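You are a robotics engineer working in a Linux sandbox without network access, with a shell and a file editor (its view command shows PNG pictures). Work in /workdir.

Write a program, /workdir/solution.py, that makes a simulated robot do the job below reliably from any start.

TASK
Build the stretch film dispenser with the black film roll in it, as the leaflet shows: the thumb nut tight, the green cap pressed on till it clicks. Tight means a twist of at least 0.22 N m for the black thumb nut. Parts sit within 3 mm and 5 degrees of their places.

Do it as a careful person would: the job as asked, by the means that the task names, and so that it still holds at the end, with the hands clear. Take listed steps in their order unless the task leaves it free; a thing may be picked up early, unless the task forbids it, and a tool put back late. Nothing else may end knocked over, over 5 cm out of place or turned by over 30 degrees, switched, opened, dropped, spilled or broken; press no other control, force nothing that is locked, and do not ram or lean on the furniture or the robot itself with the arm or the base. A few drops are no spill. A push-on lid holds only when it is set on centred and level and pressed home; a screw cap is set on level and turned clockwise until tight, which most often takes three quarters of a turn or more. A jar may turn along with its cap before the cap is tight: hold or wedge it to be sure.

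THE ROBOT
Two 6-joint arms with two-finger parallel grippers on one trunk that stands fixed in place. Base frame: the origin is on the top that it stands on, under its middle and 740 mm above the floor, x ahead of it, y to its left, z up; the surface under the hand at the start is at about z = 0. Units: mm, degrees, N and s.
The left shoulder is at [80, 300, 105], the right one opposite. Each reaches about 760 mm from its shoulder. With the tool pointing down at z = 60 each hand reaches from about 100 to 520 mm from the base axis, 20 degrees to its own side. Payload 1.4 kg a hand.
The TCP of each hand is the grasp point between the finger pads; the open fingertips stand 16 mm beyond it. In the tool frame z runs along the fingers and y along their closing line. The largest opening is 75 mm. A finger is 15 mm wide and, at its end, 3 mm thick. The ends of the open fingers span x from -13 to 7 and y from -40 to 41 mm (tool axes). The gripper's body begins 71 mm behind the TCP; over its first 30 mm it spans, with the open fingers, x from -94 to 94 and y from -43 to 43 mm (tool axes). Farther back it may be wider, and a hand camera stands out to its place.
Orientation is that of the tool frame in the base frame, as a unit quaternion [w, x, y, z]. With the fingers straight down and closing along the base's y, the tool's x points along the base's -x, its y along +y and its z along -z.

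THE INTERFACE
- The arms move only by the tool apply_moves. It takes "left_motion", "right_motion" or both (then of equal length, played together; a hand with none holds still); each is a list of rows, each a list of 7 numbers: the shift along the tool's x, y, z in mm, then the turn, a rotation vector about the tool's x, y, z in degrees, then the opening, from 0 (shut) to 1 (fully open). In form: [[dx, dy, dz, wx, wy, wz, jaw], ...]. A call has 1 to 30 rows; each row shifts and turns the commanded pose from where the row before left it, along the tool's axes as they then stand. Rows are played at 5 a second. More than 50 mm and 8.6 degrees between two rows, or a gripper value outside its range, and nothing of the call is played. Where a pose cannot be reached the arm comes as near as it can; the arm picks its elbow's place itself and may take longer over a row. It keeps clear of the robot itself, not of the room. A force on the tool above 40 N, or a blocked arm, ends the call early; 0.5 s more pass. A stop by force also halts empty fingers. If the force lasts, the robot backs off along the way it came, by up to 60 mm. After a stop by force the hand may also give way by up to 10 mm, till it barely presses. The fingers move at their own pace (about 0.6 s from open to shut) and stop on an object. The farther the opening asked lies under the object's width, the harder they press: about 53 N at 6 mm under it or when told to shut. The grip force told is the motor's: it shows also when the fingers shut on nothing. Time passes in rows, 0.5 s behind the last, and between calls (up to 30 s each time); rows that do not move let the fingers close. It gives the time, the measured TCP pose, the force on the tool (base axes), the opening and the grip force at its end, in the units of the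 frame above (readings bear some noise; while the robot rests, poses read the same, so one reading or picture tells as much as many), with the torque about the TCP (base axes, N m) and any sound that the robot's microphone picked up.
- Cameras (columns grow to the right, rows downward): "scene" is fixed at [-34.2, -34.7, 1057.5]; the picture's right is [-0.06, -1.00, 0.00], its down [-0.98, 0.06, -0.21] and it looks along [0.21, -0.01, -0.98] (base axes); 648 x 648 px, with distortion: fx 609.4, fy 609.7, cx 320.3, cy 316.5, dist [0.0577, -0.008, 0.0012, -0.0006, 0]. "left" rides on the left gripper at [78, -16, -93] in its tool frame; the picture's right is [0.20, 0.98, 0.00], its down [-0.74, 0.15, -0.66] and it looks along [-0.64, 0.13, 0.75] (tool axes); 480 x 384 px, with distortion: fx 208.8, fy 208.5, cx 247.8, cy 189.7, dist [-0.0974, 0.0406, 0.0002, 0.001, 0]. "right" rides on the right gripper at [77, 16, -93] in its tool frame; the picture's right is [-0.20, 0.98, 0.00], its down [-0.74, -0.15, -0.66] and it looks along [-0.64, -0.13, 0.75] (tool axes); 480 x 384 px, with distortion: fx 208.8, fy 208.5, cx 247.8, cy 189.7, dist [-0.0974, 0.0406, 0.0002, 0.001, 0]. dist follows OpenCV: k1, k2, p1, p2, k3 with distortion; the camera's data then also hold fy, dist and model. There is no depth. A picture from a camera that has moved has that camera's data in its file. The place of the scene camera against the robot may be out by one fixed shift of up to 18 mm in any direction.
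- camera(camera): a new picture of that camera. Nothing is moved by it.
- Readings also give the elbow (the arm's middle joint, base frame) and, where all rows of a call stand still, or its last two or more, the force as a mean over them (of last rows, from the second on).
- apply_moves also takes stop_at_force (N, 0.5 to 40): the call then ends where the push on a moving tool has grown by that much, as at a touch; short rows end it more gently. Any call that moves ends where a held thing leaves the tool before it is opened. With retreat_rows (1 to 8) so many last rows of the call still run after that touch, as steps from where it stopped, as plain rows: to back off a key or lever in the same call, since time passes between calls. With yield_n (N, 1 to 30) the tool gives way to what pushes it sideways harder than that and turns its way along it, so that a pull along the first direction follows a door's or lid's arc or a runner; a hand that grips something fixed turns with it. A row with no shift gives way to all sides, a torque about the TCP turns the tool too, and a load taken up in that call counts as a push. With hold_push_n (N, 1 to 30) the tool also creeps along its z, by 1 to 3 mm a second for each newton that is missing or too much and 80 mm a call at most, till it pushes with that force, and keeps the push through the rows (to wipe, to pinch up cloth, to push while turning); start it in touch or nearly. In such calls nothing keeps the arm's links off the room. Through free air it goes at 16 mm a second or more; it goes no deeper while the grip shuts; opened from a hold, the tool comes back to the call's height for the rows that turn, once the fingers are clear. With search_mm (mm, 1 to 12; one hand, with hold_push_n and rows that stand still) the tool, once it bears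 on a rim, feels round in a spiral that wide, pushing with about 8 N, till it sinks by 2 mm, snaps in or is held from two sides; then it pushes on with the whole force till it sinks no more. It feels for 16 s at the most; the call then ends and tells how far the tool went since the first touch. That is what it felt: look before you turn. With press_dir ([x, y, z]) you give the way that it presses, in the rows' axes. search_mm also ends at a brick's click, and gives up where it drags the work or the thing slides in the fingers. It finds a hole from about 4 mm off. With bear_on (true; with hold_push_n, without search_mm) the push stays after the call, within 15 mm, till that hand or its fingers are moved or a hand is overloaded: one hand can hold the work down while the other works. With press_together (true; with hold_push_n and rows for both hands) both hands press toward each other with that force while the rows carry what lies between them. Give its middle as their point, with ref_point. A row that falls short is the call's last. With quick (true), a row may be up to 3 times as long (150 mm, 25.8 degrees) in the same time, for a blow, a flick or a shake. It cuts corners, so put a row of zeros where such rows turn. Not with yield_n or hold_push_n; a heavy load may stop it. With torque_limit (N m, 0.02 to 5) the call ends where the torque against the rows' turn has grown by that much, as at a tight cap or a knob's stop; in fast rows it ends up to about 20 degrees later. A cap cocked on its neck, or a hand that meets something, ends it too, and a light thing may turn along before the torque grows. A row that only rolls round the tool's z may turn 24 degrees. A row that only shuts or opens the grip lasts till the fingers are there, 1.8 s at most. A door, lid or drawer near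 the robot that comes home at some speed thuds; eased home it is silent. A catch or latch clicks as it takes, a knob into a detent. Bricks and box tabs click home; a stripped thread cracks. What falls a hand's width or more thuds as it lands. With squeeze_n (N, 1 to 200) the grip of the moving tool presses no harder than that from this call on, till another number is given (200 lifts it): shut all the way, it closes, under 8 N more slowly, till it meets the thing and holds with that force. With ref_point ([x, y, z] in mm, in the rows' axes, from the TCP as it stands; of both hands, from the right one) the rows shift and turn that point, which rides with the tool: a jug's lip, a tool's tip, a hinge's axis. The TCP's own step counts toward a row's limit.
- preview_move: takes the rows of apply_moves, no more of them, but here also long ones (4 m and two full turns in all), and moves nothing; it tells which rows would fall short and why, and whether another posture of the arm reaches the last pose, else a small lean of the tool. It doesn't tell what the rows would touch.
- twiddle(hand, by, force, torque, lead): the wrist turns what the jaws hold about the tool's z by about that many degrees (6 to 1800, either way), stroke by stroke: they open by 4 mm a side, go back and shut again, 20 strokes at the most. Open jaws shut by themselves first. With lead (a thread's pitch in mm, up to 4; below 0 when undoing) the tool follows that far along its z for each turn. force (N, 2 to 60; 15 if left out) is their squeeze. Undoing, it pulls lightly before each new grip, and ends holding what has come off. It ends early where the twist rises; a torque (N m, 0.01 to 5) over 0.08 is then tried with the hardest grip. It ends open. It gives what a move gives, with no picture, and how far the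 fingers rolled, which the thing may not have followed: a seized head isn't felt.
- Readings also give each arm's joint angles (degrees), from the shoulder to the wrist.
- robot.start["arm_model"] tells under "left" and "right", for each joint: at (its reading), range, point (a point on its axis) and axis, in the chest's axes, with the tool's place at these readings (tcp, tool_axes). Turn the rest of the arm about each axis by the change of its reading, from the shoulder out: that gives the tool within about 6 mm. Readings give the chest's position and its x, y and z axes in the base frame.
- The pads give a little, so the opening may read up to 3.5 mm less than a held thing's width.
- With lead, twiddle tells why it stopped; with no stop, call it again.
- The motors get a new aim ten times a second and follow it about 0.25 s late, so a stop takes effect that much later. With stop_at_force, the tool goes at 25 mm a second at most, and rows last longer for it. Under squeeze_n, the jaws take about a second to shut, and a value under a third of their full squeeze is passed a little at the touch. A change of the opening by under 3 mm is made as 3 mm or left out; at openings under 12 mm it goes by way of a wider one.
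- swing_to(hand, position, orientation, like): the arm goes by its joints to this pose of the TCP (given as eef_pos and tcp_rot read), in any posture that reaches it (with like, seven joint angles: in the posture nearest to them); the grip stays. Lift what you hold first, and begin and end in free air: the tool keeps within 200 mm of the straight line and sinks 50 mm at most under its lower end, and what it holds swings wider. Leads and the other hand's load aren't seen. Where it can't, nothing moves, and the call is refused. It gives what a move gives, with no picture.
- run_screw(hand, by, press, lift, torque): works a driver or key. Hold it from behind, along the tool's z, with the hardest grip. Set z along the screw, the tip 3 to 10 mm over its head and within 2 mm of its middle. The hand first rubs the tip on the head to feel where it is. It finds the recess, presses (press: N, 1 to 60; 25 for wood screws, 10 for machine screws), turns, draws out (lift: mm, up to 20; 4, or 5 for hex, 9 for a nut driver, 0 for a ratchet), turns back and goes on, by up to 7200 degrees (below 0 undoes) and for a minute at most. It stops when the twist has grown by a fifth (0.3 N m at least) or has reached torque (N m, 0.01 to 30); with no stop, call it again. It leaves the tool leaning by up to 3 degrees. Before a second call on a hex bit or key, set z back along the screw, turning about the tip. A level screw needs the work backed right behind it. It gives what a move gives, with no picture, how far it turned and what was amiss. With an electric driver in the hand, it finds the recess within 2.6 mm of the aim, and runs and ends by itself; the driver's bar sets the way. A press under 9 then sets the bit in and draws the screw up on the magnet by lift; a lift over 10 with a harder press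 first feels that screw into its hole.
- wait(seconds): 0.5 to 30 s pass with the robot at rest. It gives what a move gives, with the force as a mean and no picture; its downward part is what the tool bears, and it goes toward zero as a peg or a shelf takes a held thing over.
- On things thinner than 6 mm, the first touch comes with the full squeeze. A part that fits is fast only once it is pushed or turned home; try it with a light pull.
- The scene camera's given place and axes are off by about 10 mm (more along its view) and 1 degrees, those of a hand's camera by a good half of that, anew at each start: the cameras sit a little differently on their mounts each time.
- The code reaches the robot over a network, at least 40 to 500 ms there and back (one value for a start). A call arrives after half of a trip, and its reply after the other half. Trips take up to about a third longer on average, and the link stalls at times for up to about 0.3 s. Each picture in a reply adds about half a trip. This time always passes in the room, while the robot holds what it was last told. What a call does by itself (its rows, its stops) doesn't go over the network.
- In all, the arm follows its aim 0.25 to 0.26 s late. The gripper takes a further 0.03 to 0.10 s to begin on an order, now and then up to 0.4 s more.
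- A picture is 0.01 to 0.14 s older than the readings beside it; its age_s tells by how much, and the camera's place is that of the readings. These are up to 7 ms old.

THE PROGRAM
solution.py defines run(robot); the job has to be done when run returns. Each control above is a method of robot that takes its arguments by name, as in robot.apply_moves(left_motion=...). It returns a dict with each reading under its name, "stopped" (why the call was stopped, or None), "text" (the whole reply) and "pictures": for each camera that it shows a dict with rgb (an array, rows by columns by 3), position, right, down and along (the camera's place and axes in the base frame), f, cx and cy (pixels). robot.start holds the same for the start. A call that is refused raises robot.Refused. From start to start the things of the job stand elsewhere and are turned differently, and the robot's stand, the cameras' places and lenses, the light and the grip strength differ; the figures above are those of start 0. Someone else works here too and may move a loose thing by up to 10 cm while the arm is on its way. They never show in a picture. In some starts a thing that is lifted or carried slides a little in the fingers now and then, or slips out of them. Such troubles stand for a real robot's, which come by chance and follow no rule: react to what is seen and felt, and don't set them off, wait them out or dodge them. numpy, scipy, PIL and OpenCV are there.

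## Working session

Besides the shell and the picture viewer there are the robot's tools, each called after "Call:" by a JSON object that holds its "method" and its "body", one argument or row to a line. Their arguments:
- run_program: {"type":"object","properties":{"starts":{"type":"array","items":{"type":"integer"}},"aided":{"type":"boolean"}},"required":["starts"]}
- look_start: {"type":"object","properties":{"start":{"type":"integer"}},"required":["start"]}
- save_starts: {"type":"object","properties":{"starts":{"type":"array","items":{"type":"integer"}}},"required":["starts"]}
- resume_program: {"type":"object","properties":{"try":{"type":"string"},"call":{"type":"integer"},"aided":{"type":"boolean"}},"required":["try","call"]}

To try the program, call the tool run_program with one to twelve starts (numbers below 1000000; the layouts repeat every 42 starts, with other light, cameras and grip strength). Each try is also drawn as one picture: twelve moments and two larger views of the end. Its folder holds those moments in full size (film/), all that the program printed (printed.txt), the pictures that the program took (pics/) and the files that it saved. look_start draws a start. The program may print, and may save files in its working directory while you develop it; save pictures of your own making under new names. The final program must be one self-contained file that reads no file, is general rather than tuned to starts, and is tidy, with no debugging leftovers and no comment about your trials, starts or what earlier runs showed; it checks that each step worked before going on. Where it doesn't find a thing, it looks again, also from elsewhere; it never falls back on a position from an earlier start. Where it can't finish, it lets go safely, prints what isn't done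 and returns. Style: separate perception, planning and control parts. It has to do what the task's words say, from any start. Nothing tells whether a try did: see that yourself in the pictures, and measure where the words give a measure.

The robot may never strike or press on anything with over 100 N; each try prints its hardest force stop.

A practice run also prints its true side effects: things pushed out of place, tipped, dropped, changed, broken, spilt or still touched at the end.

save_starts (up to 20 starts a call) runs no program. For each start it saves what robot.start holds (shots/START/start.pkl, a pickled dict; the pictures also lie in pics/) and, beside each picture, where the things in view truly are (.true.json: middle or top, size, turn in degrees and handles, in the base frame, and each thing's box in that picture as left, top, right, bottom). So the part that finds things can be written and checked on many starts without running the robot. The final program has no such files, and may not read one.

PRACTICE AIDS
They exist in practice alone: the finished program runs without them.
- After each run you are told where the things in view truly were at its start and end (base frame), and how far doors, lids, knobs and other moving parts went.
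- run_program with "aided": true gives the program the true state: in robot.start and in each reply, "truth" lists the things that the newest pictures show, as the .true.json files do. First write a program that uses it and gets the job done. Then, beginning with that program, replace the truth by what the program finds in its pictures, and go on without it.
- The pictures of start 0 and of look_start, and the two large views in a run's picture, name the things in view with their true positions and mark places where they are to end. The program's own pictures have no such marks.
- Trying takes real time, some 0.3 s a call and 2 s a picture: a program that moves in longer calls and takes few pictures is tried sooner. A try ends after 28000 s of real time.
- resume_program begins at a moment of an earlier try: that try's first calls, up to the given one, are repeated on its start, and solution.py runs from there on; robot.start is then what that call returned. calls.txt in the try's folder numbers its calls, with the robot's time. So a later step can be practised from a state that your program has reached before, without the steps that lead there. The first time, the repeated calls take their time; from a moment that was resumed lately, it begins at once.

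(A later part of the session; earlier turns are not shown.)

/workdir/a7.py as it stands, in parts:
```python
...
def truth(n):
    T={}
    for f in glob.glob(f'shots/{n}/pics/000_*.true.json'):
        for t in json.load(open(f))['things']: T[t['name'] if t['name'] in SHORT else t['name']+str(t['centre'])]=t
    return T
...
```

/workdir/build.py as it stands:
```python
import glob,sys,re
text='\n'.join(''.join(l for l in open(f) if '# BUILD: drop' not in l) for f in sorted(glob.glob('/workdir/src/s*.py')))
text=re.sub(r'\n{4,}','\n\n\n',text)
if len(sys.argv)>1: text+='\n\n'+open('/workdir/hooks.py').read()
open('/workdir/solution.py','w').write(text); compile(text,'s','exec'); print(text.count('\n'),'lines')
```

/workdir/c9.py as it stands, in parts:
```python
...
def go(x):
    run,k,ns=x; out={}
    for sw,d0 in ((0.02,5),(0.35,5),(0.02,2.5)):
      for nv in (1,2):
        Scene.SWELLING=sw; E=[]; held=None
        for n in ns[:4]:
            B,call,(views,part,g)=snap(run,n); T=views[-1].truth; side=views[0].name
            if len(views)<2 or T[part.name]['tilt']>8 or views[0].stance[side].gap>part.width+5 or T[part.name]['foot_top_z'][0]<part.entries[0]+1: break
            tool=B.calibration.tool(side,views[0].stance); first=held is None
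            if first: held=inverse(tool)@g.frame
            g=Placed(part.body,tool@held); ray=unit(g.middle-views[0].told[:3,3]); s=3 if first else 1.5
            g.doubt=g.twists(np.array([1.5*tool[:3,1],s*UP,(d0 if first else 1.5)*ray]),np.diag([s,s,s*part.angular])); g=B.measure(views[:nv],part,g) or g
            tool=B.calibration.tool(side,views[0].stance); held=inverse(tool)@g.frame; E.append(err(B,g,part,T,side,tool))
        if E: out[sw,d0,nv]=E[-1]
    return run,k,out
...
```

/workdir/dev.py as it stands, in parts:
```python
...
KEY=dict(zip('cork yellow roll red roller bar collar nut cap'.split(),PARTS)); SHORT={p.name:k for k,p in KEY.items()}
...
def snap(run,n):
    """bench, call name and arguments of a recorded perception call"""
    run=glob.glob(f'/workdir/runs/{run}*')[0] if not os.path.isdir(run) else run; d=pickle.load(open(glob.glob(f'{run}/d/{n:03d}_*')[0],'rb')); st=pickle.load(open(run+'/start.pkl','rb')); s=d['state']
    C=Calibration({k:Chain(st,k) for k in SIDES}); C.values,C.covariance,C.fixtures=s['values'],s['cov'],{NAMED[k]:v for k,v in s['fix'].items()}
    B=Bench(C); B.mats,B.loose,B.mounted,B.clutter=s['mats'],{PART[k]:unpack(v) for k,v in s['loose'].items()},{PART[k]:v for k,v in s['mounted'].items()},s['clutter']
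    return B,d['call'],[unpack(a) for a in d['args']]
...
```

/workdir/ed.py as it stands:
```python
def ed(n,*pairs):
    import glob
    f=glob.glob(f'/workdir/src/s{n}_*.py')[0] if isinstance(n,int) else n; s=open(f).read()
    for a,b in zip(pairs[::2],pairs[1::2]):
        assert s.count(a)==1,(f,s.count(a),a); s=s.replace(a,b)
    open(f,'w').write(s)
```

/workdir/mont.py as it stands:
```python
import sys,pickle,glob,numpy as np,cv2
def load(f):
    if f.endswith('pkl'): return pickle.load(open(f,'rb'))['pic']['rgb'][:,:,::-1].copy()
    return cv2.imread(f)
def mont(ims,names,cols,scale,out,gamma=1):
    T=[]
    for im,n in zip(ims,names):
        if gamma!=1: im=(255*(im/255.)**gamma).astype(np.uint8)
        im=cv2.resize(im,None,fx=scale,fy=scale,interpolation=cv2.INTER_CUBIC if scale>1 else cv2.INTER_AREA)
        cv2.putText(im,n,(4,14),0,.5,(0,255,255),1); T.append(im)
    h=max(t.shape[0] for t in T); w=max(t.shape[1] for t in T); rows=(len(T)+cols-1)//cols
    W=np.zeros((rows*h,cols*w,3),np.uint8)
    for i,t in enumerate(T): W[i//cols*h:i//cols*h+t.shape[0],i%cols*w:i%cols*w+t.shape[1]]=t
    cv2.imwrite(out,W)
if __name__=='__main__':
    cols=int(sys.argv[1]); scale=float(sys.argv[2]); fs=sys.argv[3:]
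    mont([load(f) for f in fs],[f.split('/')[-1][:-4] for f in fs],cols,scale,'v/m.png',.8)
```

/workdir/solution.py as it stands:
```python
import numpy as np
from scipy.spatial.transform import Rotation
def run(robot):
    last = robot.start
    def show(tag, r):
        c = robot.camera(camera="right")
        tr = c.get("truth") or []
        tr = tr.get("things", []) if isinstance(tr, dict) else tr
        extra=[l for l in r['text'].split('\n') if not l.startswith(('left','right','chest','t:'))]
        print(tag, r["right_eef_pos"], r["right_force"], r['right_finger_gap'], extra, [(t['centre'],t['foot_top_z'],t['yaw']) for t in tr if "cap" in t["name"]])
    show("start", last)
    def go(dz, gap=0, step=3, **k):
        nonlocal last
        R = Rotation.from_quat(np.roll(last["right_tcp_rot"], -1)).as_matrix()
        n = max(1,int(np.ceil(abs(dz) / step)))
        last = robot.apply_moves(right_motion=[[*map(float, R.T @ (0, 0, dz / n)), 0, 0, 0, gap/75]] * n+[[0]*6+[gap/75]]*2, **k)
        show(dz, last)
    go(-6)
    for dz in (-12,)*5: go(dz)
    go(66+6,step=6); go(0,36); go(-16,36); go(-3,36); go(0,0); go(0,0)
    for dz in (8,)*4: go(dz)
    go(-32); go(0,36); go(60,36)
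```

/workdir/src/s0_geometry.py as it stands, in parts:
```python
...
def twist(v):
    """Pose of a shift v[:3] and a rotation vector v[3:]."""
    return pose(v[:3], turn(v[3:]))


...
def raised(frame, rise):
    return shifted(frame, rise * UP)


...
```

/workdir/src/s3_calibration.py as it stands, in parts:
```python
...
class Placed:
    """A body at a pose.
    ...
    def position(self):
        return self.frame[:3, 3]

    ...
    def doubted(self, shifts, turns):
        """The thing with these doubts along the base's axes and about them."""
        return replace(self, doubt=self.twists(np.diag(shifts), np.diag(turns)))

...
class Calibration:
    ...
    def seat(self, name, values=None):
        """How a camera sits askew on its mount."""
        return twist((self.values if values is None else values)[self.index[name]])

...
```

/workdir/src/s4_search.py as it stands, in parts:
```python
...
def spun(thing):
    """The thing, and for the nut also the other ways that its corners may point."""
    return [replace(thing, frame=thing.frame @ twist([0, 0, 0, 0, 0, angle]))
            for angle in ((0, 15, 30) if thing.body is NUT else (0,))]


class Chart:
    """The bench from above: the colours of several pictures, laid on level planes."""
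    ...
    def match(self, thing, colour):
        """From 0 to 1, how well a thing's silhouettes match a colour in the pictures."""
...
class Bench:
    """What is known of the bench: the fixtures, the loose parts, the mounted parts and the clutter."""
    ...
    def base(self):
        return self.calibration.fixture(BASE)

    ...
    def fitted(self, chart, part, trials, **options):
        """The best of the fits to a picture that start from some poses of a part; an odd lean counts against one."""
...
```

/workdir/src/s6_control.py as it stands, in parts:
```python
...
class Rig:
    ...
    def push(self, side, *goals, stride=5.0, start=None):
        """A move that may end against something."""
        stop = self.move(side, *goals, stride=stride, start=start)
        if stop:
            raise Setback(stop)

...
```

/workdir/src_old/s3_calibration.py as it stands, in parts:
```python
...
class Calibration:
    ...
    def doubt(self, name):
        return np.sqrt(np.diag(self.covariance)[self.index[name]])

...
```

Call:
{"method": "resume_program", "body": {
  "try": "041_start22",
  "call": 770,
  "aided": true
}}

```text
start 22: the program ran to its end; ended at 1230 s after 39 calls; force stops 0; side effects: none; picture: runs/045_start22/film.png
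truly, at the start (base frame, mm): cork brake disc middle [142.0, -128.0, 5.0], turned 151.0 degrees; yellow core plug middle [153.0, 33.0, 14.0], turned -21.0 degrees; black film roll middle [345.0, 203.0, 53.0], turned 92.0 degrees; red core plug middle [190.0, 252.0, 18.0], turned 103.0 degrees; white guide roller middle [388.0, -245.0, 69.0], turned -90.0 degrees; bridge bar middle [330.0, -200.0, 23.0], turned -90.0 degrees; brass collar middle [341.0, -360.0, 6.0], turned 78.0 degrees; black thumb nut middle [165.0, -242.0, 10.0], turned -172.0 degrees; green end cap middle [480.0, -41.0, 9.0], turned 40.0 degrees; amber shade middle [395.0, 290.0, 43.0], turned 90.0 degrees; amber shade middle [445.0, 370.0, 43.0], turned 90.0 degrees; amber shade middle [345.0, 370.0, 43.0], turned 90.0 degrees; silver knob middle [280.0, 300.0, 9.0], turned 90.0 degrees; brass sleeve middle [435.0, 485.0, 15.0], turned 90.0 degrees; brass sleeve middle [435.0, 570.0, 15.0], turned 90.0 degrees; table lamp base middle [310.0, 570.0, 41.0], turned -90.0 degrees
truly, at the end (base frame, mm): cork brake disc middle [305.0, 57.0, 23.0], turned -174.0 degrees; yellow core plug middle [305.0, 57.0, 42.0], turned 14.0 degrees; black film roll middle [306.0, 57.0, 90.0], turned 67.0 degrees; red core plug middle [305.0, 57.0, 143.0], turned 79.0 degrees; white guide roller middle [305.0, -28.0, 99.0], turned -54.0 degrees; bridge bar middle [306.0, 15.0, 166.0], turned -90.0 degrees; brass collar middle [305.0, 58.0, 177.0], turned 143.0 degrees; black thumb nut middle [305.0, 58.0, 193.0], turned -129.0 degrees; green end cap middle [305.0, -27.0, 182.0], turned 15.0 degrees; amber shade middle [345.0, 370.0, 43.0], turned 90.0 degrees; dispenser base middle [305.0, 15.0, 98.0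], turned -90.0 degrees; silver knob middle [260.0, 370.0, 9.0], turned 90.0 degrees; silver knob middle [280.0, 300.0, 9.0], turned 90.0 degrees; amber shade middle [395.0, 290.0, 43.0], turned 90.0 degrees; amber shade middle [445.0, 370.0, 43.0], turned 90.0 degrees; table lamp base middle [310.0, 570.0, 41.0], turned -90.0 degrees
start [306.8, -41.3, 207.4] [-0.7, 0.7, 0.1] 0.0 [] [([305.0, -27.0, 182.0], [173.0, 190.0], 17.0)]
-6 [307.5, -39.8, 204.9] [1.7, 1.4, 2.6] 0.0 ['heard: snap'] [([305.0, -27.0, 182.0], [173.0, 190.0], 17.0)]
-12 [307.4, -40.3, 203.8] [0.0, 1.2, 8.0] 0.0 [] [([305.0, -27.0, 182.0], [173.0, 190.0], 17.0)]
-12 [307.3, -40.3, 203.0] [-0.4, -0.6, 10.2] 0.0 [] [([305.0, -27.0, 182.0], [173.0, 190.0], 17.0)]
-12 [307.2, -40.3, 202.2] [-2.1, -2.4, 15.6] 0.0 [] [([305.0, -27.0, 182.0], [173.0, 190.0], 17.0)]
-12 [306.4, -40.1, 201.4] [-3.7, -4.0, 18.7] 0.0 [] [([305.0, -27.0, 182.0], [173.0, 190.0], 17.0)]
-12 [307.2, -39.9, 197.1] [-4.9, -5.0, 22.0] 0.0 [] [([305.0, -27.0, 182.0], [173.0, 190.0], 17.0)]
72 [311.7, -35.7, 213.8] [-0.7, -1.9, -1.7] 0.0 [] [([305.0, -27.0, 182.0], [173.0, 190.0], 17.0)]
0 [311.9, -35.5, 214.1] [0.2, 0.3, 0.8] 36.0 [] [([305.0, -27.0, 182.0], [173.0, 190.0], 17.0)]
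-16 [312.6, -34.1, 196.3] [0.5, 0.6, 0.8] 36.0 [] [([305.0, -27.0, 182.0], [173.0, 190.0], 17.0)]
-3 [312.5, -34.0, 193.7] [1.6, 1.2, 0.7] 36.0 [] [([305.0, -27.0, 182.0], [173.0, 190.0], 17.0)]
0 [312.5, -34.0, 193.7] [0.9, 1.7, 0.9] 16.2 [] [([305.0, -27.0, 182.0], [173.0, 190.0], 17.0)]
0 [312.5, -34.0, 193.7] [1.3, 1.4, 0.9] 16.2 [] [([305.0, -27.0, 182.0], [173.0, 190.0], 17.0)]
8 [312.3, -33.7, 194.1] [-1.4, -1.7, -5.1] 16.2 [] [([305.0, -27.0, 182.0], [173.0, 190.0], 17.0)]
8 [312.0, -33.6, 194.4] [-1.9, -2.1, -8.6] 16.2 [] [([305.0, -27.0, 182.0], [173.0, 190.0], 17.0)]
8 [312.1, -33.6, 195.1] [-1.5, -1.5, -13.3] 16.2 [] [([305.0, -27.0, 182.0], [173.0, 190.0], 17.0)]
8 [312.3, -33.5, 195.8] [-2.2, -1.9, -15.2] 16.2 [] [([305.0, -27.0, 182.0], [173.0, 190.0], 17.0)]
-32 [312.3, -33.7, 193.9] [2.7, 2.8, 1.3] 15.9 [] [([305.0, -27.0, 182.0], [173.0, 190.0], 15.0)]
0 [312.2, -33.6, 194.0] [1.9, 1.2, 0.7] 36.0 [] [([305.0, -27.0, 182.0], [173.0, 190.0], 15.0)]
60 [312.5, -34.5, 230.5] [-0.8, -0.8, -1.6] 36.0 [] [([305.0, -27.0, 182.0], [173.0, 190.0], 15.0)]
```

```bash
cd /workdir && export OMP_NUM_THREADS=1 OPENBLAS_NUM_THREADS=1; python3 - <<'E'
from ed import ed
ed(7,'''        for depth in range(6, 73, 6):
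            rig.push(side, raised(touch, -depth), stride=3, start=aim)''','''        for depth in range(6, 73, 6):
            rig.push(side, raised(touch, -depth), stride=1, start=aim)''')
ed(1,'(*POST, 172)','(*POST, 173)')
E
cat > d5.py <<'E'
from dev import *
from multiprocessing import Pool
def job(run):
    out=[]; done=set()
    for f in sorted(glob.glob(run+'/d/*_measure.pkl')):
        n=int(os.path.basename(f)[:3]); B,call,(views,part,guess)=snap(run,n)
        if abs(np.abs(guess.doubt[:3,0]).max()-.6)>.01 or (part.name,len(views)) in done: continue
        done.add((part.name,len(views)))
        tr=views[-1].truth.get(part.name,{}).get('foot_top_z',[None])[0]
        i=PARTS.index(part)
        for p in PARTS[i:i+2]:
            B,call,(views,part,guess)=snap(run,n)
            if p is not part:
                B.mounted[part]=twist([*part.seat,0,0,90])
                guess=Placed(p.body,B.base@twist([*p.seat,0,0,90])).doubted((0.6, 0.6, 3), (0.7, 0.7, 8 * (p.body is NUT)))
            r=[]
            for v in views:
                ch=Chart(B.calibration,[v],focus=guess.middle); _,t,fit=B.fitted(ch,p,spun(guess),fixtures=[BASE],on_base=True)
                r.append((v.name,t.support,ch.match(t,p.colour),t.position[2]-p.seat[2],fit.result.count[0]))
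            out.append((run[5:],n,SHORT[p.name],p is part,tr,r))
    return out
with Pool(2) as P: R=sum(P.map(job,sorted(glob.glob('runs/041_*'))),[])
pickle.dump(R,open('v/seat.pkl','wb'))
for k in KEY:
    for present in (True,False):
        print(k,present,' | '.join(' '.join(f'{100*s:.0f}/{100*m:.0f}' for _,s,m,z,c in r) for run,n,p,pr,tr,r in R if p==k and pr==present))
E
time python3 d5.py
```

```text
cork True 0/0 95/71 | 81/85 83/65 | 0/0 94/64 | 0/0 92/71 | 0/0 96/73 | 0/0 95/69 | 0/0 95/71 | 0/0 95/69
cork False 
yellow True 89/79 95/88 | 82/91 95/88 | 40/72 90/84 | 86/90 98/90 | 81/85 93/91 | 91/86 95/90 | 28/0 36/0 | 92/88 98/90
yellow False 0/0 12/0 | 10/0 23/0 | 0/0 17/0 | 0/0 23/0 | 0/0 24/0 | 0/0 12/0 | 0/0 12/0 | 0/0 35/0
roll True 74/7 81/73 | 88/57 76/74 | 74/3 71/76 | 77/9 88/72 | 75/4 84/73 | 84/40 78/73 | 18/0 2/0 | 87/31 87/76
roll False 8/1 17/3 | 7/0 22/4 | 10/5 14/0 | 16/3 15/1 | 7/0 17/23 | 7/0 22/1 | 23/0 5/14 | 7/0 11/4
red True 77/91 78/78 | 75/92 82/73 | 86/90 74/70 | 79/91 78/76 | 79/93 92/73 | 29/1 36/0 | 74/93 88/74
red False 27/9 22/0 | 26/0 31/1 | 25/11 31/0 | 27/0 31/0 | 52/0 29/2 | 22/6 33/1 | 20/0 9/0 | 25/0 33/0
roller True 86/60 83/66 | 73/64 72/58 | 86/58 86/58 | 86/64 84/67 | 94/82 89/76 | 86/64 85/65 | 89/68 87/61
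roller False 34/3 18/10 | 43/7 22/8 | 36/6 21/8 | 42/4 26/9 | 0/0 28/16 | 9/8 19/11 | 0/45 18/8
bar True 97/81 77/18 | 97/84 71/13 | 75/86 77/26 | 86/84 74/18 | 97/83 75/16 | 96/83 70/20 | 95/85 69/19
bar False 17/22 38/14 | 12/21 30/13 | 33/11 37/13 | 21/23 30/14 | 16/20 24/13 | 19/19 27/12 | 18/21 41/13
collar True 91/78 47/64 | 85/72 86/61 | 96/73 69/53 | 96/74 70/61 | 91/80 58/34 | 83/67 69/51 | 78/75 46/56
collar False 22/0 29/0 | 33/4 29/0 | 22/4 41/0 | 20/0 29/0 | 17/3 47/0 | 41/5 17/0 | 36/3 47/0
nut True 92/79 73/69 | 87/85 | 76/82 84/78 | 72/87 | 82/79 77/51 | 83/75 | 77/65 76/67 | 88/85 | 81/88 80/74 | 83/87 | 82/78 71/64 | 77/77 | 90/83 65/36 | 82/86
nut False 30/5 35/19 | 32/10 34/9 | 35/9 31/8 | 30/9 45/10 | 24/4 27/3 | 26/1 38/15 | 26/7 26/5
cap True 95/81 79/39 | 84/71 49/68 | 82/82 | 87/80 64/60 | 92/82 | 88/77 61/56 | 84/81 | 89/75 52/60 | 90/76 | 94/79 77/65
cap False 17/0 14/0 | 27/0 | 12/0 18/0 | 16/0 | 11/0 20/0 | 27/0 | 12/0 19/0 | 27/0 | 12/0 12/0 | 27/0 | 17/0 24/0 | 21/0 | 10/0 27/0 | 28/0
real	1m1.143s
user	1m45.107s
sys	0m1.412s
```

```bash
cd /workdir && python3 - <<'E'
from ed import ed
ed(4,'FAINT, HELD, PLAIN, SURE = 0.15, 0.42, 0.5, 0.68','FAINT, HELD, PLAIN, CLEAR, SURE = 0.15, 0.42, 0.5, 0.6, 0.68')
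ed(7,'thing.support > Bench.PLAIN','thing.support > Bench.CLEAR')
E
cat > sm <<'E'
#!/bin/bash
# sm batch : setbacks and odd events of each run
for d in $(ls -d runs/$1* | sort -V); do echo "== ${d#runs/} $(tail -1 $d/printed.txt)"; ./lg ${d#runs/} | grep -E "SETBACK|DETOUR|NONE|lag|force|Error|align \([^0]|align \(0, [^0]|left the tool|crack" | awk '{k=$1; if(k!=p||$0!~/SETBACK/)print; p=k}' | cut -c1-${2:-150}; done
E
chmod +x sm; sed -i 's#ls -d runs/$1\* | head -1#ls -d runs/$1* | sort -V | head -1#' lg; python3 build.py dev
```

```text
2289 lines
```

Call:
{"method": "run_program", "body": {
  "starts": [14,33,42,45,46,47,65,77,79,80,81,50],
  "aided": true
}}

```text
start 14: the program ran to its end; ended at 1048 s after 741 calls; force stops 0; side effects: none; picture: runs/046_start14/film.png
truly, at the start (base frame, mm): cork brake disc middle [79.0, 132.0, 5.0], turned 127.0 degrees; yellow core plug middle [275.0, 176.0, 14.0], turned 10.0 degrees; black film roll middle [180.0, 95.0, 53.0], turned 9.0 degrees; red core plug middle [411.0, 192.0, 18.0], turned 177.0 degrees; white guide roller middle [388.0, -245.0, 69.0], turned -90.0 degrees; bridge bar middle [340.0, -195.0, 23.0], turned -95.0 degrees; brass collar middle [432.0, 54.0, 6.0], turned 169.0 degrees; black thumb nut middle [210.0, -297.0, 10.0], turned -50.0 degrees; green end cap middle [394.0, -203.0, 17.0], turned 131.0 degrees; amber shade middle [395.0, 290.0, 43.0], turned 90.0 degrees; amber shade middle [445.0, 370.0, 43.0], turned 90.0 degrees; amber shade middle [345.0, 370.0, 43.0], turned 90.0 degrees; silver knob middle [280.0, 300.0, 9.0], turned 90.0 degrees; brass sleeve middle [435.0, 485.0, 15.0], turned 90.0 degrees; brass sleeve middle [435.0, 570.0, 15.0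], turned 90.0 degrees; table lamp base middle [310.0, 570.0, 41.0], turned -90.0 degrees
truly, at the end (base frame, mm): cork brake disc middle [305.0, 58.0, 23.0], turned 66.0 degrees; yellow core plug middle [306.0, 57.0, 42.0], turned 13.0 degrees; black film roll middle [306.0, 57.0, 90.0], turned 13.0 degrees; red core plug middle [305.0, 57.0, 143.0], turned 60.0 degrees; white guide roller middle [305.0, -27.0, 99.0], turned -54.0 degrees; bridge bar middle [305.0, 14.0, 166.0], turned -90.0 degrees; brass collar middle [305.0, 58.0, 177.0], turned -128.0 degrees; black thumb nut middle [305.0, 58.0, 193.0], turned -55.0 degrees; green end cap middle [305.0, -27.0, 180.0], turned 166.0 degrees; amber shade middle [345.0, 370.0, 43.0], turned 90.0 degrees; silver knob middle [260.0, 370.0, 9.0], turned 90.0 degrees; silver knob middle [280.0, 300.0, 9.0], turned 90.0 degrees; amber shade middle [395.0, 290.0, 43.0], turned 90.0 degrees; amber shade middle [445.0, 370.0, 43.0], turned 90.0 degrees; table lamp base middle [310.0, 570.0, 41.0], turned -90.0 degrees; blue plug middle [367.0, -595.0, 7.0], turned -90.0 degrees
The dispenser is built.
real 996 cpu 119 robot 1048

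start 33: the program ran to its end; ended at 1158 s after 662 calls; force stops 0; side effects: none; picture: runs/046_start33/film.png
truly, at the start (base frame, mm): cork brake disc middle [156.0, 26.0, 5.0], turned -178.0 degrees; yellow core plug middle [222.0, 155.0, 14.0], turned -166.0 degrees; black film roll middle [441.0, 105.0, 53.0], turned -149.0 degrees; red core plug middle [481.0, 5.0, 18.0], turned 77.0 degrees; white guide roller middle [388.0, -295.0, 69.0], turned -88.0 degrees; bridge bar middle [330.0, -250.0, 23.0], turned -90.0 degrees; brass collar middle [266.0, -332.0, 11.0], turned -26.0 degrees; black thumb nut middle [499.0, -243.0, 10.0], turned -82.0 degrees; green end cap middle [488.0, -60.0, 9.0], turned -91.0 degrees; amber shade middle [445.0, 320.0, 43.0], turned 90.0 degrees; amber shade middle [395.0, 240.0, 43.0], turned 90.0 degrees; amber shade middle [345.0, 320.0, 43.0], turned 90.0 degrees; silver knob middle [280.0, 250.0, 9.0], turned 90.0 degrees; silver knob middle [260.0, 320.0, 9.0], turned 90.0 degrees; brass sleeve middle [435.0, 435.0, 15.0], turned 90.0 degrees; brass sleeve middle [435.0, 520.0, 15.0], turned 90.0 degrees
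truly, at the end (base frame, mm): cork brake disc middle [305.0, 7.0, 23.0], turned 157.0 degrees; yellow core plug middle [305.0, 7.0, 42.0], turned 160.0 degrees; black film roll middle [305.0, 6.0, 90.0], turned -169.0 degrees; red core plug middle [305.0, 7.0, 143.0], turned 57.0 degrees; white guide roller middle [305.0, -77.0, 99.0], turned -46.0 degrees; bridge bar middle [305.0, -35.0, 166.0], turned -90.0 degrees; brass collar middle [305.0, 7.0, 177.0], turned 124.0 degrees; black thumb nut middle [305.0, 7.0, 193.0], turned -87.0 degrees; green end cap middle [305.0, -77.0, 182.0], turned -47.0 degrees; amber shade middle [345.0, 320.0, 43.0], turned 90.0 degrees; silver knob middle [260.0, 320.0, 9.0], turned 90.0 degrees; amber shade middle [445.0, 320.0, 43.0], turned 90.0 degrees; amber shade middle [395.0, 240.0, 43.0], turned 90.0 degrees; silver knob middle [280.0, 250.0, 9.0], turned 90.0 degrees; table lamp base middle [310.0, 520.0, 41.0], turned -90.0 degrees; brass sleeve middle [435.0, 435.0, 15.0], turned 90.0 degrees
The dispenser is built.
real 1088 cpu 137 robot 1158

start 42: the program ran to its end; ended at 1079 s after 719 calls; force stops 0; side effects: none; picture: runs/046_start42/film.png
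truly, at the start (base frame, mm): cork brake disc middle [169.0, -22.0, 5.0], turned 90.0 degrees; yellow core plug middle [457.0, 14.0, 14.0], turned 161.0 degrees; black film roll middle [224.0, 171.0, 53.0], turned 63.0 degrees; red core plug middle [495.0, -272.0, 18.0], turned -116.0 degrees; white guide roller middle [388.0, -245.0, 69.0], turned -90.0 degrees; bridge bar middle [334.0, -193.0, 23.0], turned -91.0 degrees; brass collar middle [68.0, -56.0, 6.0], turned 101.0 degrees; black thumb nut middle [195.0, 4.0, 11.0], turned -48.0 degrees; green end cap middle [389.0, 57.0, 9.0], turned 179.0 degrees; amber shade middle [395.0, 290.0, 43.0], turned 90.0 degrees; amber shade middle [445.0, 370.0, 43.0], turned 90.0 degrees; amber shade middle [345.0, 370.0, 43.0], turned 90.0 degrees; silver knob middle [280.0, 300.0, 9.0], turned 90.0 degrees; silver knob middle [260.0, 370.0, 9.0], turned 90.0 degrees; brass sleeve middle [435.0, 485.0, 15.0], turned 90.0 degrees; brass sleeve middle [435.0, 570.0, 15.0], turned 90.0 degrees
truly, at the end (base frame, mm): cork brake disc middle [305.0, 58.0, 23.0], turned 75.0 degrees; yellow core plug middle [306.0, 57.0, 42.0], turned 92.0 degrees; black film roll middle [306.0, 57.0, 90.0], turned 23.0 degrees; red core plug middle [306.0, 58.0, 143.0], turned -12.0 degrees; white guide roller middle [306.0, -28.0, 99.0], turned -55.0 degrees; bridge bar middle [304.0, 16.0, 166.0], turned -90.0 degrees; brass collar middle [305.0, 57.0, 177.0], turned 90.0 degrees; black thumb nut middle [305.0, 58.0, 193.0], turned -81.0 degrees; green end cap middle [305.0, -27.0, 182.0], turned 57.0 degrees; amber shade middle [345.0, 370.0, 43.0], turned 90.0 degrees; silver knob middle [260.0, 370.0, 9.0], turned 90.0 degrees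; silver knob middle [280.0, 300.0, 9.0], turned 90.0 degrees; amber shade middle [395.0, 290.0, 43.0], turned 90.0 degrees; amber shade middle [445.0, 370.0, 43.0], turned 90.0 degrees; table lamp base middle [310.0, 570.0, 41.0], turned -90.0 degrees; blue plug middle [367.0, -595.0, 7.0], turned -90.0 degrees
The dispenser is built.
real 1045 cpu 144 robot 1079

start 45: the program ran to its end; ended at 1137 s after 759 calls; force stops 0; side effects: none; picture: runs/046_start45/film.png
truly, at the start (base frame, mm): cork brake disc middle [317.0, 259.0, 5.0], turned -52.0 degrees; yellow core plug middle [129.0, 116.0, 14.0], turned -8.0 degrees; black film roll middle [461.0, 161.0, 53.0], turned -67.0 degrees; red core plug middle [456.0, -15.0, 18.0], turned 126.0 degrees; white guide roller middle [388.0, -195.0, 69.0], turned -90.0 degrees; bridge bar middle [330.0, -148.0, 23.0], turned -90.0 degrees; brass collar middle [252.0, -278.0, 6.0], turned 23.0 degrees; black thumb nut middle [442.0, -278.0, 10.0], turned 37.0 degrees; green end cap middle [486.0, -120.0, 9.0], turned 162.0 degrees; amber shade middle [395.0, 340.0, 43.0], turned 90.0 degrees; amber shade middle [445.0, 420.0, 43.0], turned 90.0 degrees; amber shade middle [345.0, 420.0, 43.0], turned 90.0 degrees; silver knob middle [280.0, 350.0, 9.0], turned 90.0 degrees; silver knob middle [260.0, 420.0, 9.0], turned 90.0 degrees; brass sleeve middle [435.0, 535.0, 15.0], turned 90.0 degrees; dispenser base middle [305.0, 65.0, 98.0], turned -90.0 degrees
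truly, at the end (base frame, mm): cork brake disc middle [306.0, 107.0, 23.0], turned -108.0 degrees; yellow core plug middle [306.0, 107.0, 42.0], turned -18.0 degrees; black film roll middle [306.0, 108.0, 90.0], turned -92.0 degrees; red core plug middle [305.0, 108.0, 143.0], turned 172.0 degrees; white guide roller middle [306.0, 23.0, 99.0], turned -54.0 degrees; bridge bar middle [305.0, 65.0, 166.0], turned -91.0 degrees; brass collar middle [317.0, 117.0, 177.0], turned 115.0 degrees; black thumb nut middle [305.0, 108.0, 193.0], turned 47.0 degrees; green end cap middle [305.0, 23.0, 182.0], turned -178.0 degrees; amber shade middle [345.0, 420.0, 43.0], turned 90.0 degrees; amber shade middle [395.0, 340.0, 43.0], turned 90.0 degrees; silver knob middle [280.0, 350.0, 9.0], turned 90.0 degrees; silver knob middle [260.0, 420.0, 9.0], turned 90.0 degrees; amber shade middle [445.0, 420.0, 43.0], turned 90.0 degrees; blue plug middle [367.0, -545.0, 7.0], turned -90.0 degrees; brass sleeve middle [435.0, 535.0, 15.0], turned 90.0 degrees
Setback: the brass collar is not on its seat
The dispenser is built.
real 1073 cpu 136 robot 1137

start 46: the program ran to its end; ended at 1158 s after 749 calls; force stops 0; side effects: none; picture: runs/046_start46/film.png
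truly, at the start (base frame, mm): cork brake disc middle [201.0, 189.0, 5.0], turned -70.0 degrees; yellow core plug middle [416.0, 53.0, 14.0], turned -87.0 degrees; black film roll middle [480.0, 248.0, 53.0], turned -152.0 degrees; red core plug middle [489.0, -220.0, 18.0], turned -94.0 degrees; white guide roller middle [388.0, -245.0, 69.0], turned -90.0 degrees; bridge bar middle [327.0, -193.0, 23.0], turned -87.0 degrees; brass collar middle [408.0, -24.0, 6.0], turned -57.0 degrees; black thumb nut middle [184.0, 26.0, 10.0], turned -45.0 degrees; green end cap middle [494.0, -6.0, 9.0], turned -43.0 degrees; amber shade middle [395.0, 290.0, 43.0], turned 90.0 degrees; amber shade middle [445.0, 370.0, 43.0], turned 90.0 degrees; amber shade middle [345.0, 370.0, 43.0], turned 90.0 degrees; silver knob middle [280.0, 300.0, 9.0], turned 90.0 degrees; brass sleeve middle [435.0, 485.0, 15.0], turned 90.0 degrees; brass sleeve middle [435.0, 570.0, 15.0], turned 90.0 degrees; table lamp base middle [310.0, 570.0, 41.0], turned -90.0 degrees
truly, at the end (base frame, mm): cork brake disc middle [305.0, 58.0, 23.0], turned -26.0 degrees; yellow core plug middle [305.0, 58.0, 42.0], turned -56.0 degrees; black film roll middle [306.0, 58.0, 90.0], turned 127.0 degrees; red core plug middle [305.0, 58.0, 143.0], turned -28.0 degrees; white guide roller middle [305.0, -28.0, 99.0], turned -55.0 degrees; bridge bar middle [305.0, 15.0, 166.0], turned -90.0 degrees; brass collar middle [305.0, 57.0, 177.0], turned -71.0 degrees; black thumb nut middle [305.0, 58.0, 193.0], turned -38.0 degrees; green end cap middle [305.0, -27.0, 182.0], turned 13.0 degrees; amber shade middle [345.0, 370.0, 43.0], turned 90.0 degrees; silver knob middle [260.0, 370.0, 9.0], turned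 90.0 degrees; silver knob middle [280.0, 300.0, 9.0], turned 90.0 degrees; amber shade middle [395.0, 290.0, 43.0], turned 90.0 degrees; amber shade middle [445.0, 370.0, 43.0], turned 90.0 degrees; table lamp base middle [310.0, 570.0, 41.0], turned -90.0 degrees; blue plug middle [367.0, -595.0, 7.0], turned -90.0 degrees
Setback: stopped in row 9 (left hand): the held thing left the tool; the commanded pose is now the measured one
Setback: no way to take the green end cap
The dispenser is built.
real 1133 cpu 168 robot 1158

start 47: the program ran to its end; ended at 1102 s after 703 calls; force stops 0; side effects: none; picture: runs/046_start47/film.png
truly, at the start (base frame, mm): cork brake disc middle [438.0, 61.0, 5.0], turned 163.0 degrees; yellow core plug middle [160.0, 84.0, 14.0], turned -146.0 degrees; black film roll middle [342.0, 184.0, 53.0], turned 151.0 degrees; red core plug middle [463.0, 151.0, 18.0], turned -92.0 degrees; white guide roller middle [388.0, -245.0, 69.0], turned -90.0 degrees; bridge bar middle [330.0, -200.0, 23.0], turned -90.0 degrees; brass collar middle [272.0, -383.0, 6.0], turned -94.0 degrees; black thumb nut middle [487.0, -131.0, 10.0], turned 60.0 degrees; green end cap middle [499.0, -205.0, 9.0], turned 98.0 degrees; amber shade middle [395.0, 290.0, 43.0], turned 90.0 degrees; amber shade middle [445.0, 370.0, 43.0], turned 90.0 degrees; amber shade middle [345.0, 370.0, 43.0], turned 90.0 degrees; brass sleeve middle [435.0, 485.0, 15.0], turned 90.0 degrees; brass sleeve middle [435.0, 570.0, 15.0], turned 90.0 degrees; table lamp base middle [310.0, 570.0, 41.0], turned -90.0 degrees; dispenser base middle [305.0, 15.0, 98.0], turned -90.0 degrees
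truly, at the end (base frame, mm): cork brake disc middle [305.0, 57.0, 23.0], turned 152.0 degrees; yellow core plug middle [305.0, 57.0, 42.0], turned -166.0 degrees; black film roll middle [305.0, 57.0, 90.0], turned 140.0 degrees; red core plug middle [305.0, 58.0, 143.0], turned -133.0 degrees; white guide roller middle [306.0, -28.0, 99.0], turned -56.0 degrees; bridge bar middle [305.0, 16.0, 166.0], turned -90.0 degrees; brass collar middle [305.0, 58.0, 177.0], turned 8.0 degrees; black thumb nut middle [305.0, 58.0, 193.0], turned 81.0 degrees; green end cap middle [305.0, -27.0, 180.0], turned 116.0 degrees; amber shade middle [345.0, 370.0, 43.0], turned 90.0 degrees; silver knob middle [260.0, 370.0, 9.0], turned 90.0 degrees; silver knob middle [280.0, 300.0, 9.0], turned 90.0 degrees; amber shade middle [395.0, 290.0, 43.0], turned 90.0 degrees; amber shade middle [445.0, 370.0, 43.0], turned 90.0 degrees; table lamp base middle [310.0, 570.0, 41.0], turned -90.0 degrees; brass sleeve middle [435.0, 485.0, 15.0], turned 90.0 degrees
The dispenser is built.
real 1048 cpu 127 robot 1102

start 65: the program ran to its end; ended at 1123 s after 674 calls; force stops 0; side effects: none; picture: runs/046_start65/film.png
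truly, at the start (base frame, mm): cork brake disc middle [341.0, 189.0, 5.0], turned -151.0 degrees; yellow core plug middle [454.0, 95.0, 14.0], turned -22.0 degrees; black film roll middle [169.0, -33.0, 53.0], turned -23.0 degrees; red core plug middle [430.0, -21.0, 18.0], turned 86.0 degrees; white guide roller middle [388.0, -245.0, 69.0], turned -90.0 degrees; bridge bar middle [329.0, -195.0, 23.0], turned -92.0 degrees; brass collar middle [289.0, -310.0, 6.0], turned 156.0 degrees; black thumb nut middle [265.0, -140.0, 18.0], turned 120.0 degrees; green end cap middle [476.0, -264.0, 9.0], turned -32.0 degrees; amber shade middle [395.0, 290.0, 43.0], turned 90.0 degrees; amber shade middle [445.0, 370.0, 43.0], turned 90.0 degrees; amber shade middle [345.0, 370.0, 43.0], turned 90.0 degrees; silver knob middle [280.0, 300.0, 9.0], turned 90.0 degrees; brass sleeve middle [435.0, 485.0, 15.0], turned 90.0 degrees; brass sleeve middle [435.0, 570.0, 15.0], turned 90.0 degrees; table lamp base middle [310.0, 570.0, 41.0], turned -90.0 degrees
truly, at the end (base frame, mm): cork brake disc middle [305.0, 57.0, 23.0], turned 154.0 degrees; yellow core plug middle [306.0, 57.0, 42.0], turned -49.0 degrees; black film roll middle [306.0, 57.0, 90.0], turned 12.0 degrees; red core plug middle [305.0, 58.0, 143.0], turned 102.0 degrees; white guide roller middle [306.0, -27.0, 99.0], turned -55.0 degrees; bridge bar middle [305.0, 15.0, 166.0], turned -90.0 degrees; brass collar middle [305.0, 58.0, 177.0], turned -114.0 degrees; black thumb nut middle [305.0, 58.0, 193.0], turned 95.0 degrees; green end cap middle [305.0, -27.0, 180.0], turned 19.0 degrees; amber shade middle [345.0, 370.0, 43.0], turned 90.0 degrees; silver knob middle [260.0, 370.0, 9.0],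 turned 90.0 degrees; amber shade middle [395.0, 290.0, 43.0], turned 90.0 degrees; silver knob middle [280.0, 300.0, 9.0], turned 90.0 degrees; amber shade middle [445.0, 370.0, 43.0], turned 90.0 degrees; brass sleeve middle [435.0, 485.0, 15.0], turned 90.0 degrees; table lamp base middle [310.0, 570.0, 41.0], turned -90.0 degrees
The dispenser is built.
real 985 cpu 113 robot 1123

start 77: the program ran to its end; ended at 1318 s after 908 calls; force stops 0; side effects: none; picture: runs/046_start77/film.png
truly, at the start (base frame, mm): cork brake disc middle [488.0, 33.0, 5.0], turned -156.0 degrees; yellow core plug middle [431.0, 175.0, 14.0], turned 78.0 degrees; black film roll middle [289.0, 198.0, 53.0], turned 72.0 degrees; red core plug middle [443.0, -81.0, 18.0], turned -64.0 degrees; white guide roller middle [388.0, -245.0, 69.0], turned -90.0 degrees; bridge bar middle [322.0, -196.0, 23.0], turned -86.0 degrees; brass collar middle [426.0, -297.0, 6.0], turned 179.0 degrees; black thumb nut middle [171.0, -280.0, 10.0], turned -95.0 degrees; green end cap middle [213.0, -21.0, 9.0], turned -172.0 degrees; amber shade middle [395.0, 290.0, 43.0], turned 90.0 degrees; amber shade middle [445.0, 370.0, 43.0], turned 90.0 degrees; amber shade middle [345.0, 370.0, 43.0], turned 90.0 degrees; silver knob middle [280.0, 300.0, 9.0], turned 90.0 degrees; brass sleeve middle [435.0, 485.0, 15.0], turned 90.0 degrees; brass sleeve middle [435.0, 570.0, 15.0], turned 90.0 degrees; table lamp base middle [310.0, 570.0, 41.0], turned -90.0 degrees
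truly, at the end (base frame, mm): cork brake disc middle [305.0, 57.0, 23.0], turned 162.0 degrees; yellow core plug middle [305.0, 57.0, 42.0], turned -40.0 degrees; black film roll middle [306.0, 57.0, 90.0], turned 47.0 degrees; red core plug middle [306.0, 57.0, 143.0], turned -19.0 degrees; white guide roller middle [305.0, -27.0, 99.0], turned -55.0 degrees; bridge bar middle [305.0, 16.0, 166.0], turned -90.0 degrees; brass collar middle [305.0, 57.0, 177.0], turned -99.0 degrees; black thumb nut middle [171.0, -280.0, 10.0], turned -95.0 degrees; green end cap middle [213.0, -21.0, 9.0], turned -172.0 degrees; amber shade middle [345.0, 370.0, 43.0], turned 90.0 degrees; silver knob middle [260.0, 370.0, 9.0], turned 90.0 degrees; amber shade middle [395.0, 290.0, 43.0], turned 90.0 degrees; silver knob middle [280.0, 300.0, 9.0], turned 90.0 degrees; amber shade middle [445.0, 370.0, 43.0], turned 90.0 degrees; brass sleeve middle [435.0, 485.0, 15.0], turned 90.0 degrees; table lamp base middle [310.0, 570.0, 41.0], turned -90.0 degrees
Setback: something holds the right hand up
Setback: no way to take the black thumb nut
Setback: no way to take the black thumb nut
Setback: no way to take the black thumb nut
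Not done: black thumb nut, green end cap
real 1096 cpu 189 robot 1318

start 79: the program ran to its end; ended at 986 s after 707 calls; force stops 0; side effects: none; picture: runs/046_start79/film.png
truly, at the start (base frame, mm): cork brake disc middle [486.0, -96.0, 5.0], turned 88.0 degrees; yellow core plug middle [296.0, 201.0, 14.0], turned -16.0 degrees; black film roll middle [444.0, 210.0, 53.0], turned -165.0 degrees; red core plug middle [140.0, 107.0, 18.0], turned 110.0 degrees; white guide roller middle [388.0, -245.0, 69.0], turned -90.0 degrees; bridge bar middle [330.0, -200.0, 23.0], turned -90.0 degrees; brass collar middle [513.0, -333.0, 6.0], turned -112.0 degrees; black thumb nut middle [272.0, -239.0, 18.0], turned -28.0 degrees; green end cap middle [308.0, -310.0, 9.0], turned -165.0 degrees; amber shade middle [395.0, 290.0, 43.0], turned 90.0 degrees; amber shade middle [445.0, 370.0, 43.0], turned 90.0 degrees; amber shade middle [345.0, 370.0, 43.0], turned 90.0 degrees; silver knob middle [280.0, 300.0, 9.0], turned 90.0 degrees; silver knob middle [260.0, 370.0, 9.0], turned 90.0 degrees; brass sleeve middle [435.0, 485.0, 15.0], turned 90.0 degrees; brass sleeve middle [435.0, 570.0, 15.0], turned 90.0 degrees
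truly, at the end (base frame, mm): cork brake disc middle [306.0, 58.0, 23.0], turned 133.0 degrees; yellow core plug middle [306.0, 57.0, 42.0], turned -56.0 degrees; black film roll middle [306.0, 58.0, 90.0], turned 94.0 degrees; red core plug middle [305.0, 58.0, 143.0], turned 94.0 degrees; white guide roller middle [305.0, -27.0, 99.0], turned -55.0 degrees; bridge bar middle [306.0, 16.0, 166.0], turned -90.0 degrees; brass collar middle [305.0, 57.0, 177.0], turned -40.0 degrees; black thumb nut middle [305.0, 58.0, 193.0], turned 7.0 degrees; green end cap middle [305.0, -27.0, 180.0], turned -102.0 degrees; amber shade middle [345.0, 370.0, 43.0], turned 90.0 degrees; silver knob middle [260.0, 370.0, 9.0], turned 90.0 degrees; silver knob middle [280.0, 300.0, 9.0], turned 90.0 degrees; amber shade middle [395.0, 290.0, 43.0], turned 90.0 degrees; amber shade middle [445.0, 370.0, 43.0], turned 90.0 degrees; table lamp base middle [310.0, 570.0, 41.0], turned -90.0 degrees; brass sleeve middle [435.0, 485.0, 15.0], turned 90.0 degrees
The dispenser is built.
real 898 cpu 104 robot 986

start 80: the program ran to its end; ended at 1056 s after 665 calls; force stops 0; side effects: none; picture: runs/046_start80/film.png
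truly, at the start (base frame, mm): cork brake disc middle [466.0, 206.0, 5.0], turned 161.0 degrees; yellow core plug middle [66.0, 125.0, 14.0], turned -68.0 degrees; black film roll middle [302.0, 252.0, 53.0], turned -159.0 degrees; red core plug middle [98.0, -93.0, 18.0], turned 46.0 degrees; white guide roller middle [338.0, -195.0, 69.0], turned -90.0 degrees; bridge bar middle [275.0, -148.0, 23.0], turned -86.0 degrees; brass collar middle [142.0, 45.0, 6.0], turned 62.0 degrees; black thumb nut middle [386.0, -2.0, 10.0], turned 161.0 degrees; green end cap middle [146.0, -193.0, 9.0], turned -114.0 degrees; amber shade middle [345.0, 340.0, 43.0], turned 90.0 degrees; amber shade middle [395.0, 420.0, 43.0], turned 90.0 degrees; amber shade middle [295.0, 420.0, 43.0], turned 90.0 degrees; silver knob middle [230.0, 350.0, 9.0], turned 90.0 degrees; spares carton middle [620.0, -375.0, 55.0], turned 93.0 degrees; silver knob middle [210.0, 420.0, 9.0], turned 90.0 degrees; brass sleeve middle [385.0, 535.0, 15.0], turned 90.0 degrees
truly, at the end (base frame, mm): cork brake disc middle [255.0, 107.0, 23.0], turned 122.0 degrees; yellow core plug middle [255.0, 108.0, 42.0], turned -112.0 degrees; black film roll middle [256.0, 108.0, 90.0], turned 161.0 degrees; red core plug middle [256.0, 108.0, 143.0], turned 126.0 degrees; white guide roller middle [254.0, 23.0, 99.0], turned -51.0 degrees; bridge bar middle [255.0, 66.0, 166.0], turned -90.0 degrees; brass collar middle [255.0, 107.0, 177.0], turned 98.0 degrees; black thumb nut middle [255.0, 108.0, 193.0], turned -173.0 degrees; green end cap middle [255.0, 23.0, 182.0], turned -54.0 degrees; amber shade middle [295.0, 420.0, 43.0], turned 90.0 degrees; amber shade middle [345.0, 340.0, 43.0],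 turned 90.0 degrees; amber shade middle [395.0, 420.0, 43.0], turned 90.0 degrees; silver knob middle [230.0, 350.0, 9.0], turned 90.0 degrees; silver knob middle [210.0, 420.0, 9.0], turned 90.0 degrees; blue plug middle [317.0, -545.0, 7.0], turned -90.0 degrees; brass sleeve middle [385.0, 535.0, 15.0], turned 90.0 degrees
The dispenser is built.
real 949 cpu 109 robot 1056

start 81: the program ran to its end; ended at 1186 s after 768 calls; force stops 0; side effects: none; picture: runs/046_start81/film.png
truly, at the start (base frame, mm): cork brake disc middle [441.0, 64.0, 5.0], turned 101.0 degrees; yellow core plug middle [374.0, 168.0, 14.0], turned 113.0 degrees; black film roll middle [123.0, 191.0, 53.0], turned 67.0 degrees; red core plug middle [134.0, -97.0, 18.0], turned -161.0 degrees; white guide roller middle [388.0, -245.0, 69.0], turned -90.0 degrees; bridge bar middle [329.0, -196.0, 23.0], turned -96.0 degrees; brass collar middle [421.0, -74.0, 6.0], turned -88.0 degrees; black thumb nut middle [499.0, -247.0, 10.0], turned -137.0 degrees; green end cap middle [450.0, -150.0, 9.0], turned 163.0 degrees; amber shade middle [395.0, 290.0, 43.0], turned 90.0 degrees; amber shade middle [445.0, 370.0, 43.0], turned 90.0 degrees; amber shade middle [345.0, 370.0, 43.0], turned 90.0 degrees; silver knob middle [280.0, 300.0, 9.0], turned 90.0 degrees; silver knob middle [260.0, 370.0, 9.0], turned 90.0 degrees; brass sleeve middle [435.0, 485.0, 15.0], turned 90.0 degrees; brass sleeve middle [435.0, 570.0, 15.0], turned 90.0 degrees
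truly, at the end (base frame, mm): cork brake disc middle [305.0, 58.0, 23.0], turned 91.0 degrees; yellow core plug middle [305.0, 58.0, 42.0], turned 72.0 degrees; black film roll middle [306.0, 58.0, 90.0], turned 45.0 degrees; red core plug middle [305.0, 57.0, 143.0], turned -112.0 degrees; white guide roller middle [306.0, -27.0, 99.0], turned -55.0 degrees; bridge bar middle [305.0, 15.0, 166.0], turned -90.0 degrees; brass collar middle [305.0, 57.0, 177.0], turned -75.0 degrees; black thumb nut middle [305.0, 58.0, 193.0], turned -119.0 degrees; green end cap middle [305.0, -27.0, 182.0], turned -162.0 degrees; amber shade middle [345.0, 370.0, 43.0], turned 90.0 degrees; silver knob middle [260.0, 370.0, 9.0], turned 90.0 degrees; silver knob middle [280.0, 300.0, 9.0], turned 90.0 degrees; amber shade middle [395.0, 290.0, 43.0], turned 90.0 degrees; amber shade middle [445.0, 370.0, 43.0], turned 90.0 degrees; table lamp base middle [310.0, 570.0, 41.0], turned -90.0 degrees; blue plug middle [367.0, -595.0, 7.0], turned -90.0 degrees
Setback: stopped in row 6 (right hand): the held thing left the tool; the commanded pose is now the measured one
Setback: the black thumb nut is not on its seat
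The dispenser is built.
real 1090 cpu 148 robot 1186

start 50: the program ran to its end; ended at 1130 s after 779 calls; force stops 0; side effects: none; picture: runs/046_start50/film.png
truly, at the start (base frame, mm): cork brake disc middle [156.0, -16.0, 5.0], turned -12.0 degrees; yellow core plug middle [277.0, 174.0, 14.0], turned -76.0 degrees; black film roll middle [435.0, 167.0, 53.0], turned -171.0 degrees; red core plug middle [109.0, -99.0, 18.0], turned 102.0 degrees; white guide roller middle [388.0, -245.0, 69.0], turned -90.0 degrees; bridge bar middle [330.0, -200.0, 23.0], turned -90.0 degrees; brass collar middle [439.0, -83.0, 6.0], turned -90.0 degrees; black thumb nut middle [363.0, -331.0, 10.0], turned -11.0 degrees; green end cap middle [167.0, -201.0, 9.0], turned 142.0 degrees; amber shade middle [395.0, 290.0, 43.0], turned 90.0 degrees; amber shade middle [445.0, 370.0, 43.0], turned 90.0 degrees; amber shade middle [345.0, 370.0, 43.0], turned 90.0 degrees; silver knob middle [280.0, 300.0, 9.0], turned 90.0 degrees; brass sleeve middle [435.0, 485.0, 15.0], turned 90.0 degrees; brass sleeve middle [435.0, 570.0, 15.0], turned 90.0 degrees; table lamp base middle [310.0, 570.0, 41.0], turned -90.0 degrees
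truly, at the end (base frame, mm): cork brake disc middle [305.0, 58.0, 23.0], turned 23.0 degrees; yellow core plug middle [306.0, 57.0, 42.0], turned -87.0 degrees; black film roll middle [306.0, 58.0, 90.0], turned 163.0 degrees; red core plug middle [306.0, 57.0, 143.0], turned 151.0 degrees; white guide roller middle [305.0, -27.0, 99.0], turned -54.0 degrees; bridge bar middle [306.0, 14.0, 166.0], turned -90.0 degrees; brass collar middle [305.0, 58.0, 177.0], turned -59.0 degrees; black thumb nut middle [305.0, 58.0, 193.0], turned 25.0 degrees; green end cap middle [305.0, -27.0, 180.0], turned 152.0 degrees; amber shade middle [345.0, 370.0, 43.0], turned 90.0 degrees; silver knob middle [260.0, 370.0, 9.0], turned 90.0 degrees; silver knob middle [280.0, 300.0, 9.0], turned 90.0 degrees; amber shade middle [395.0, 290.0, 43.0], turned 90.0 degrees; amber shade middle [445.0, 370.0, 43.0], turned 90.0 degrees; table lamp base middle [310.0, 570.0, 41.0], turned -90.0 degrees; blue plug middle [367.0, -595.0, 7.0], turned -90.0 degrees
Setback: the black thumb nut is not on its seat
The dispenser is built.
real 1091 cpu 147 robot 1130
```

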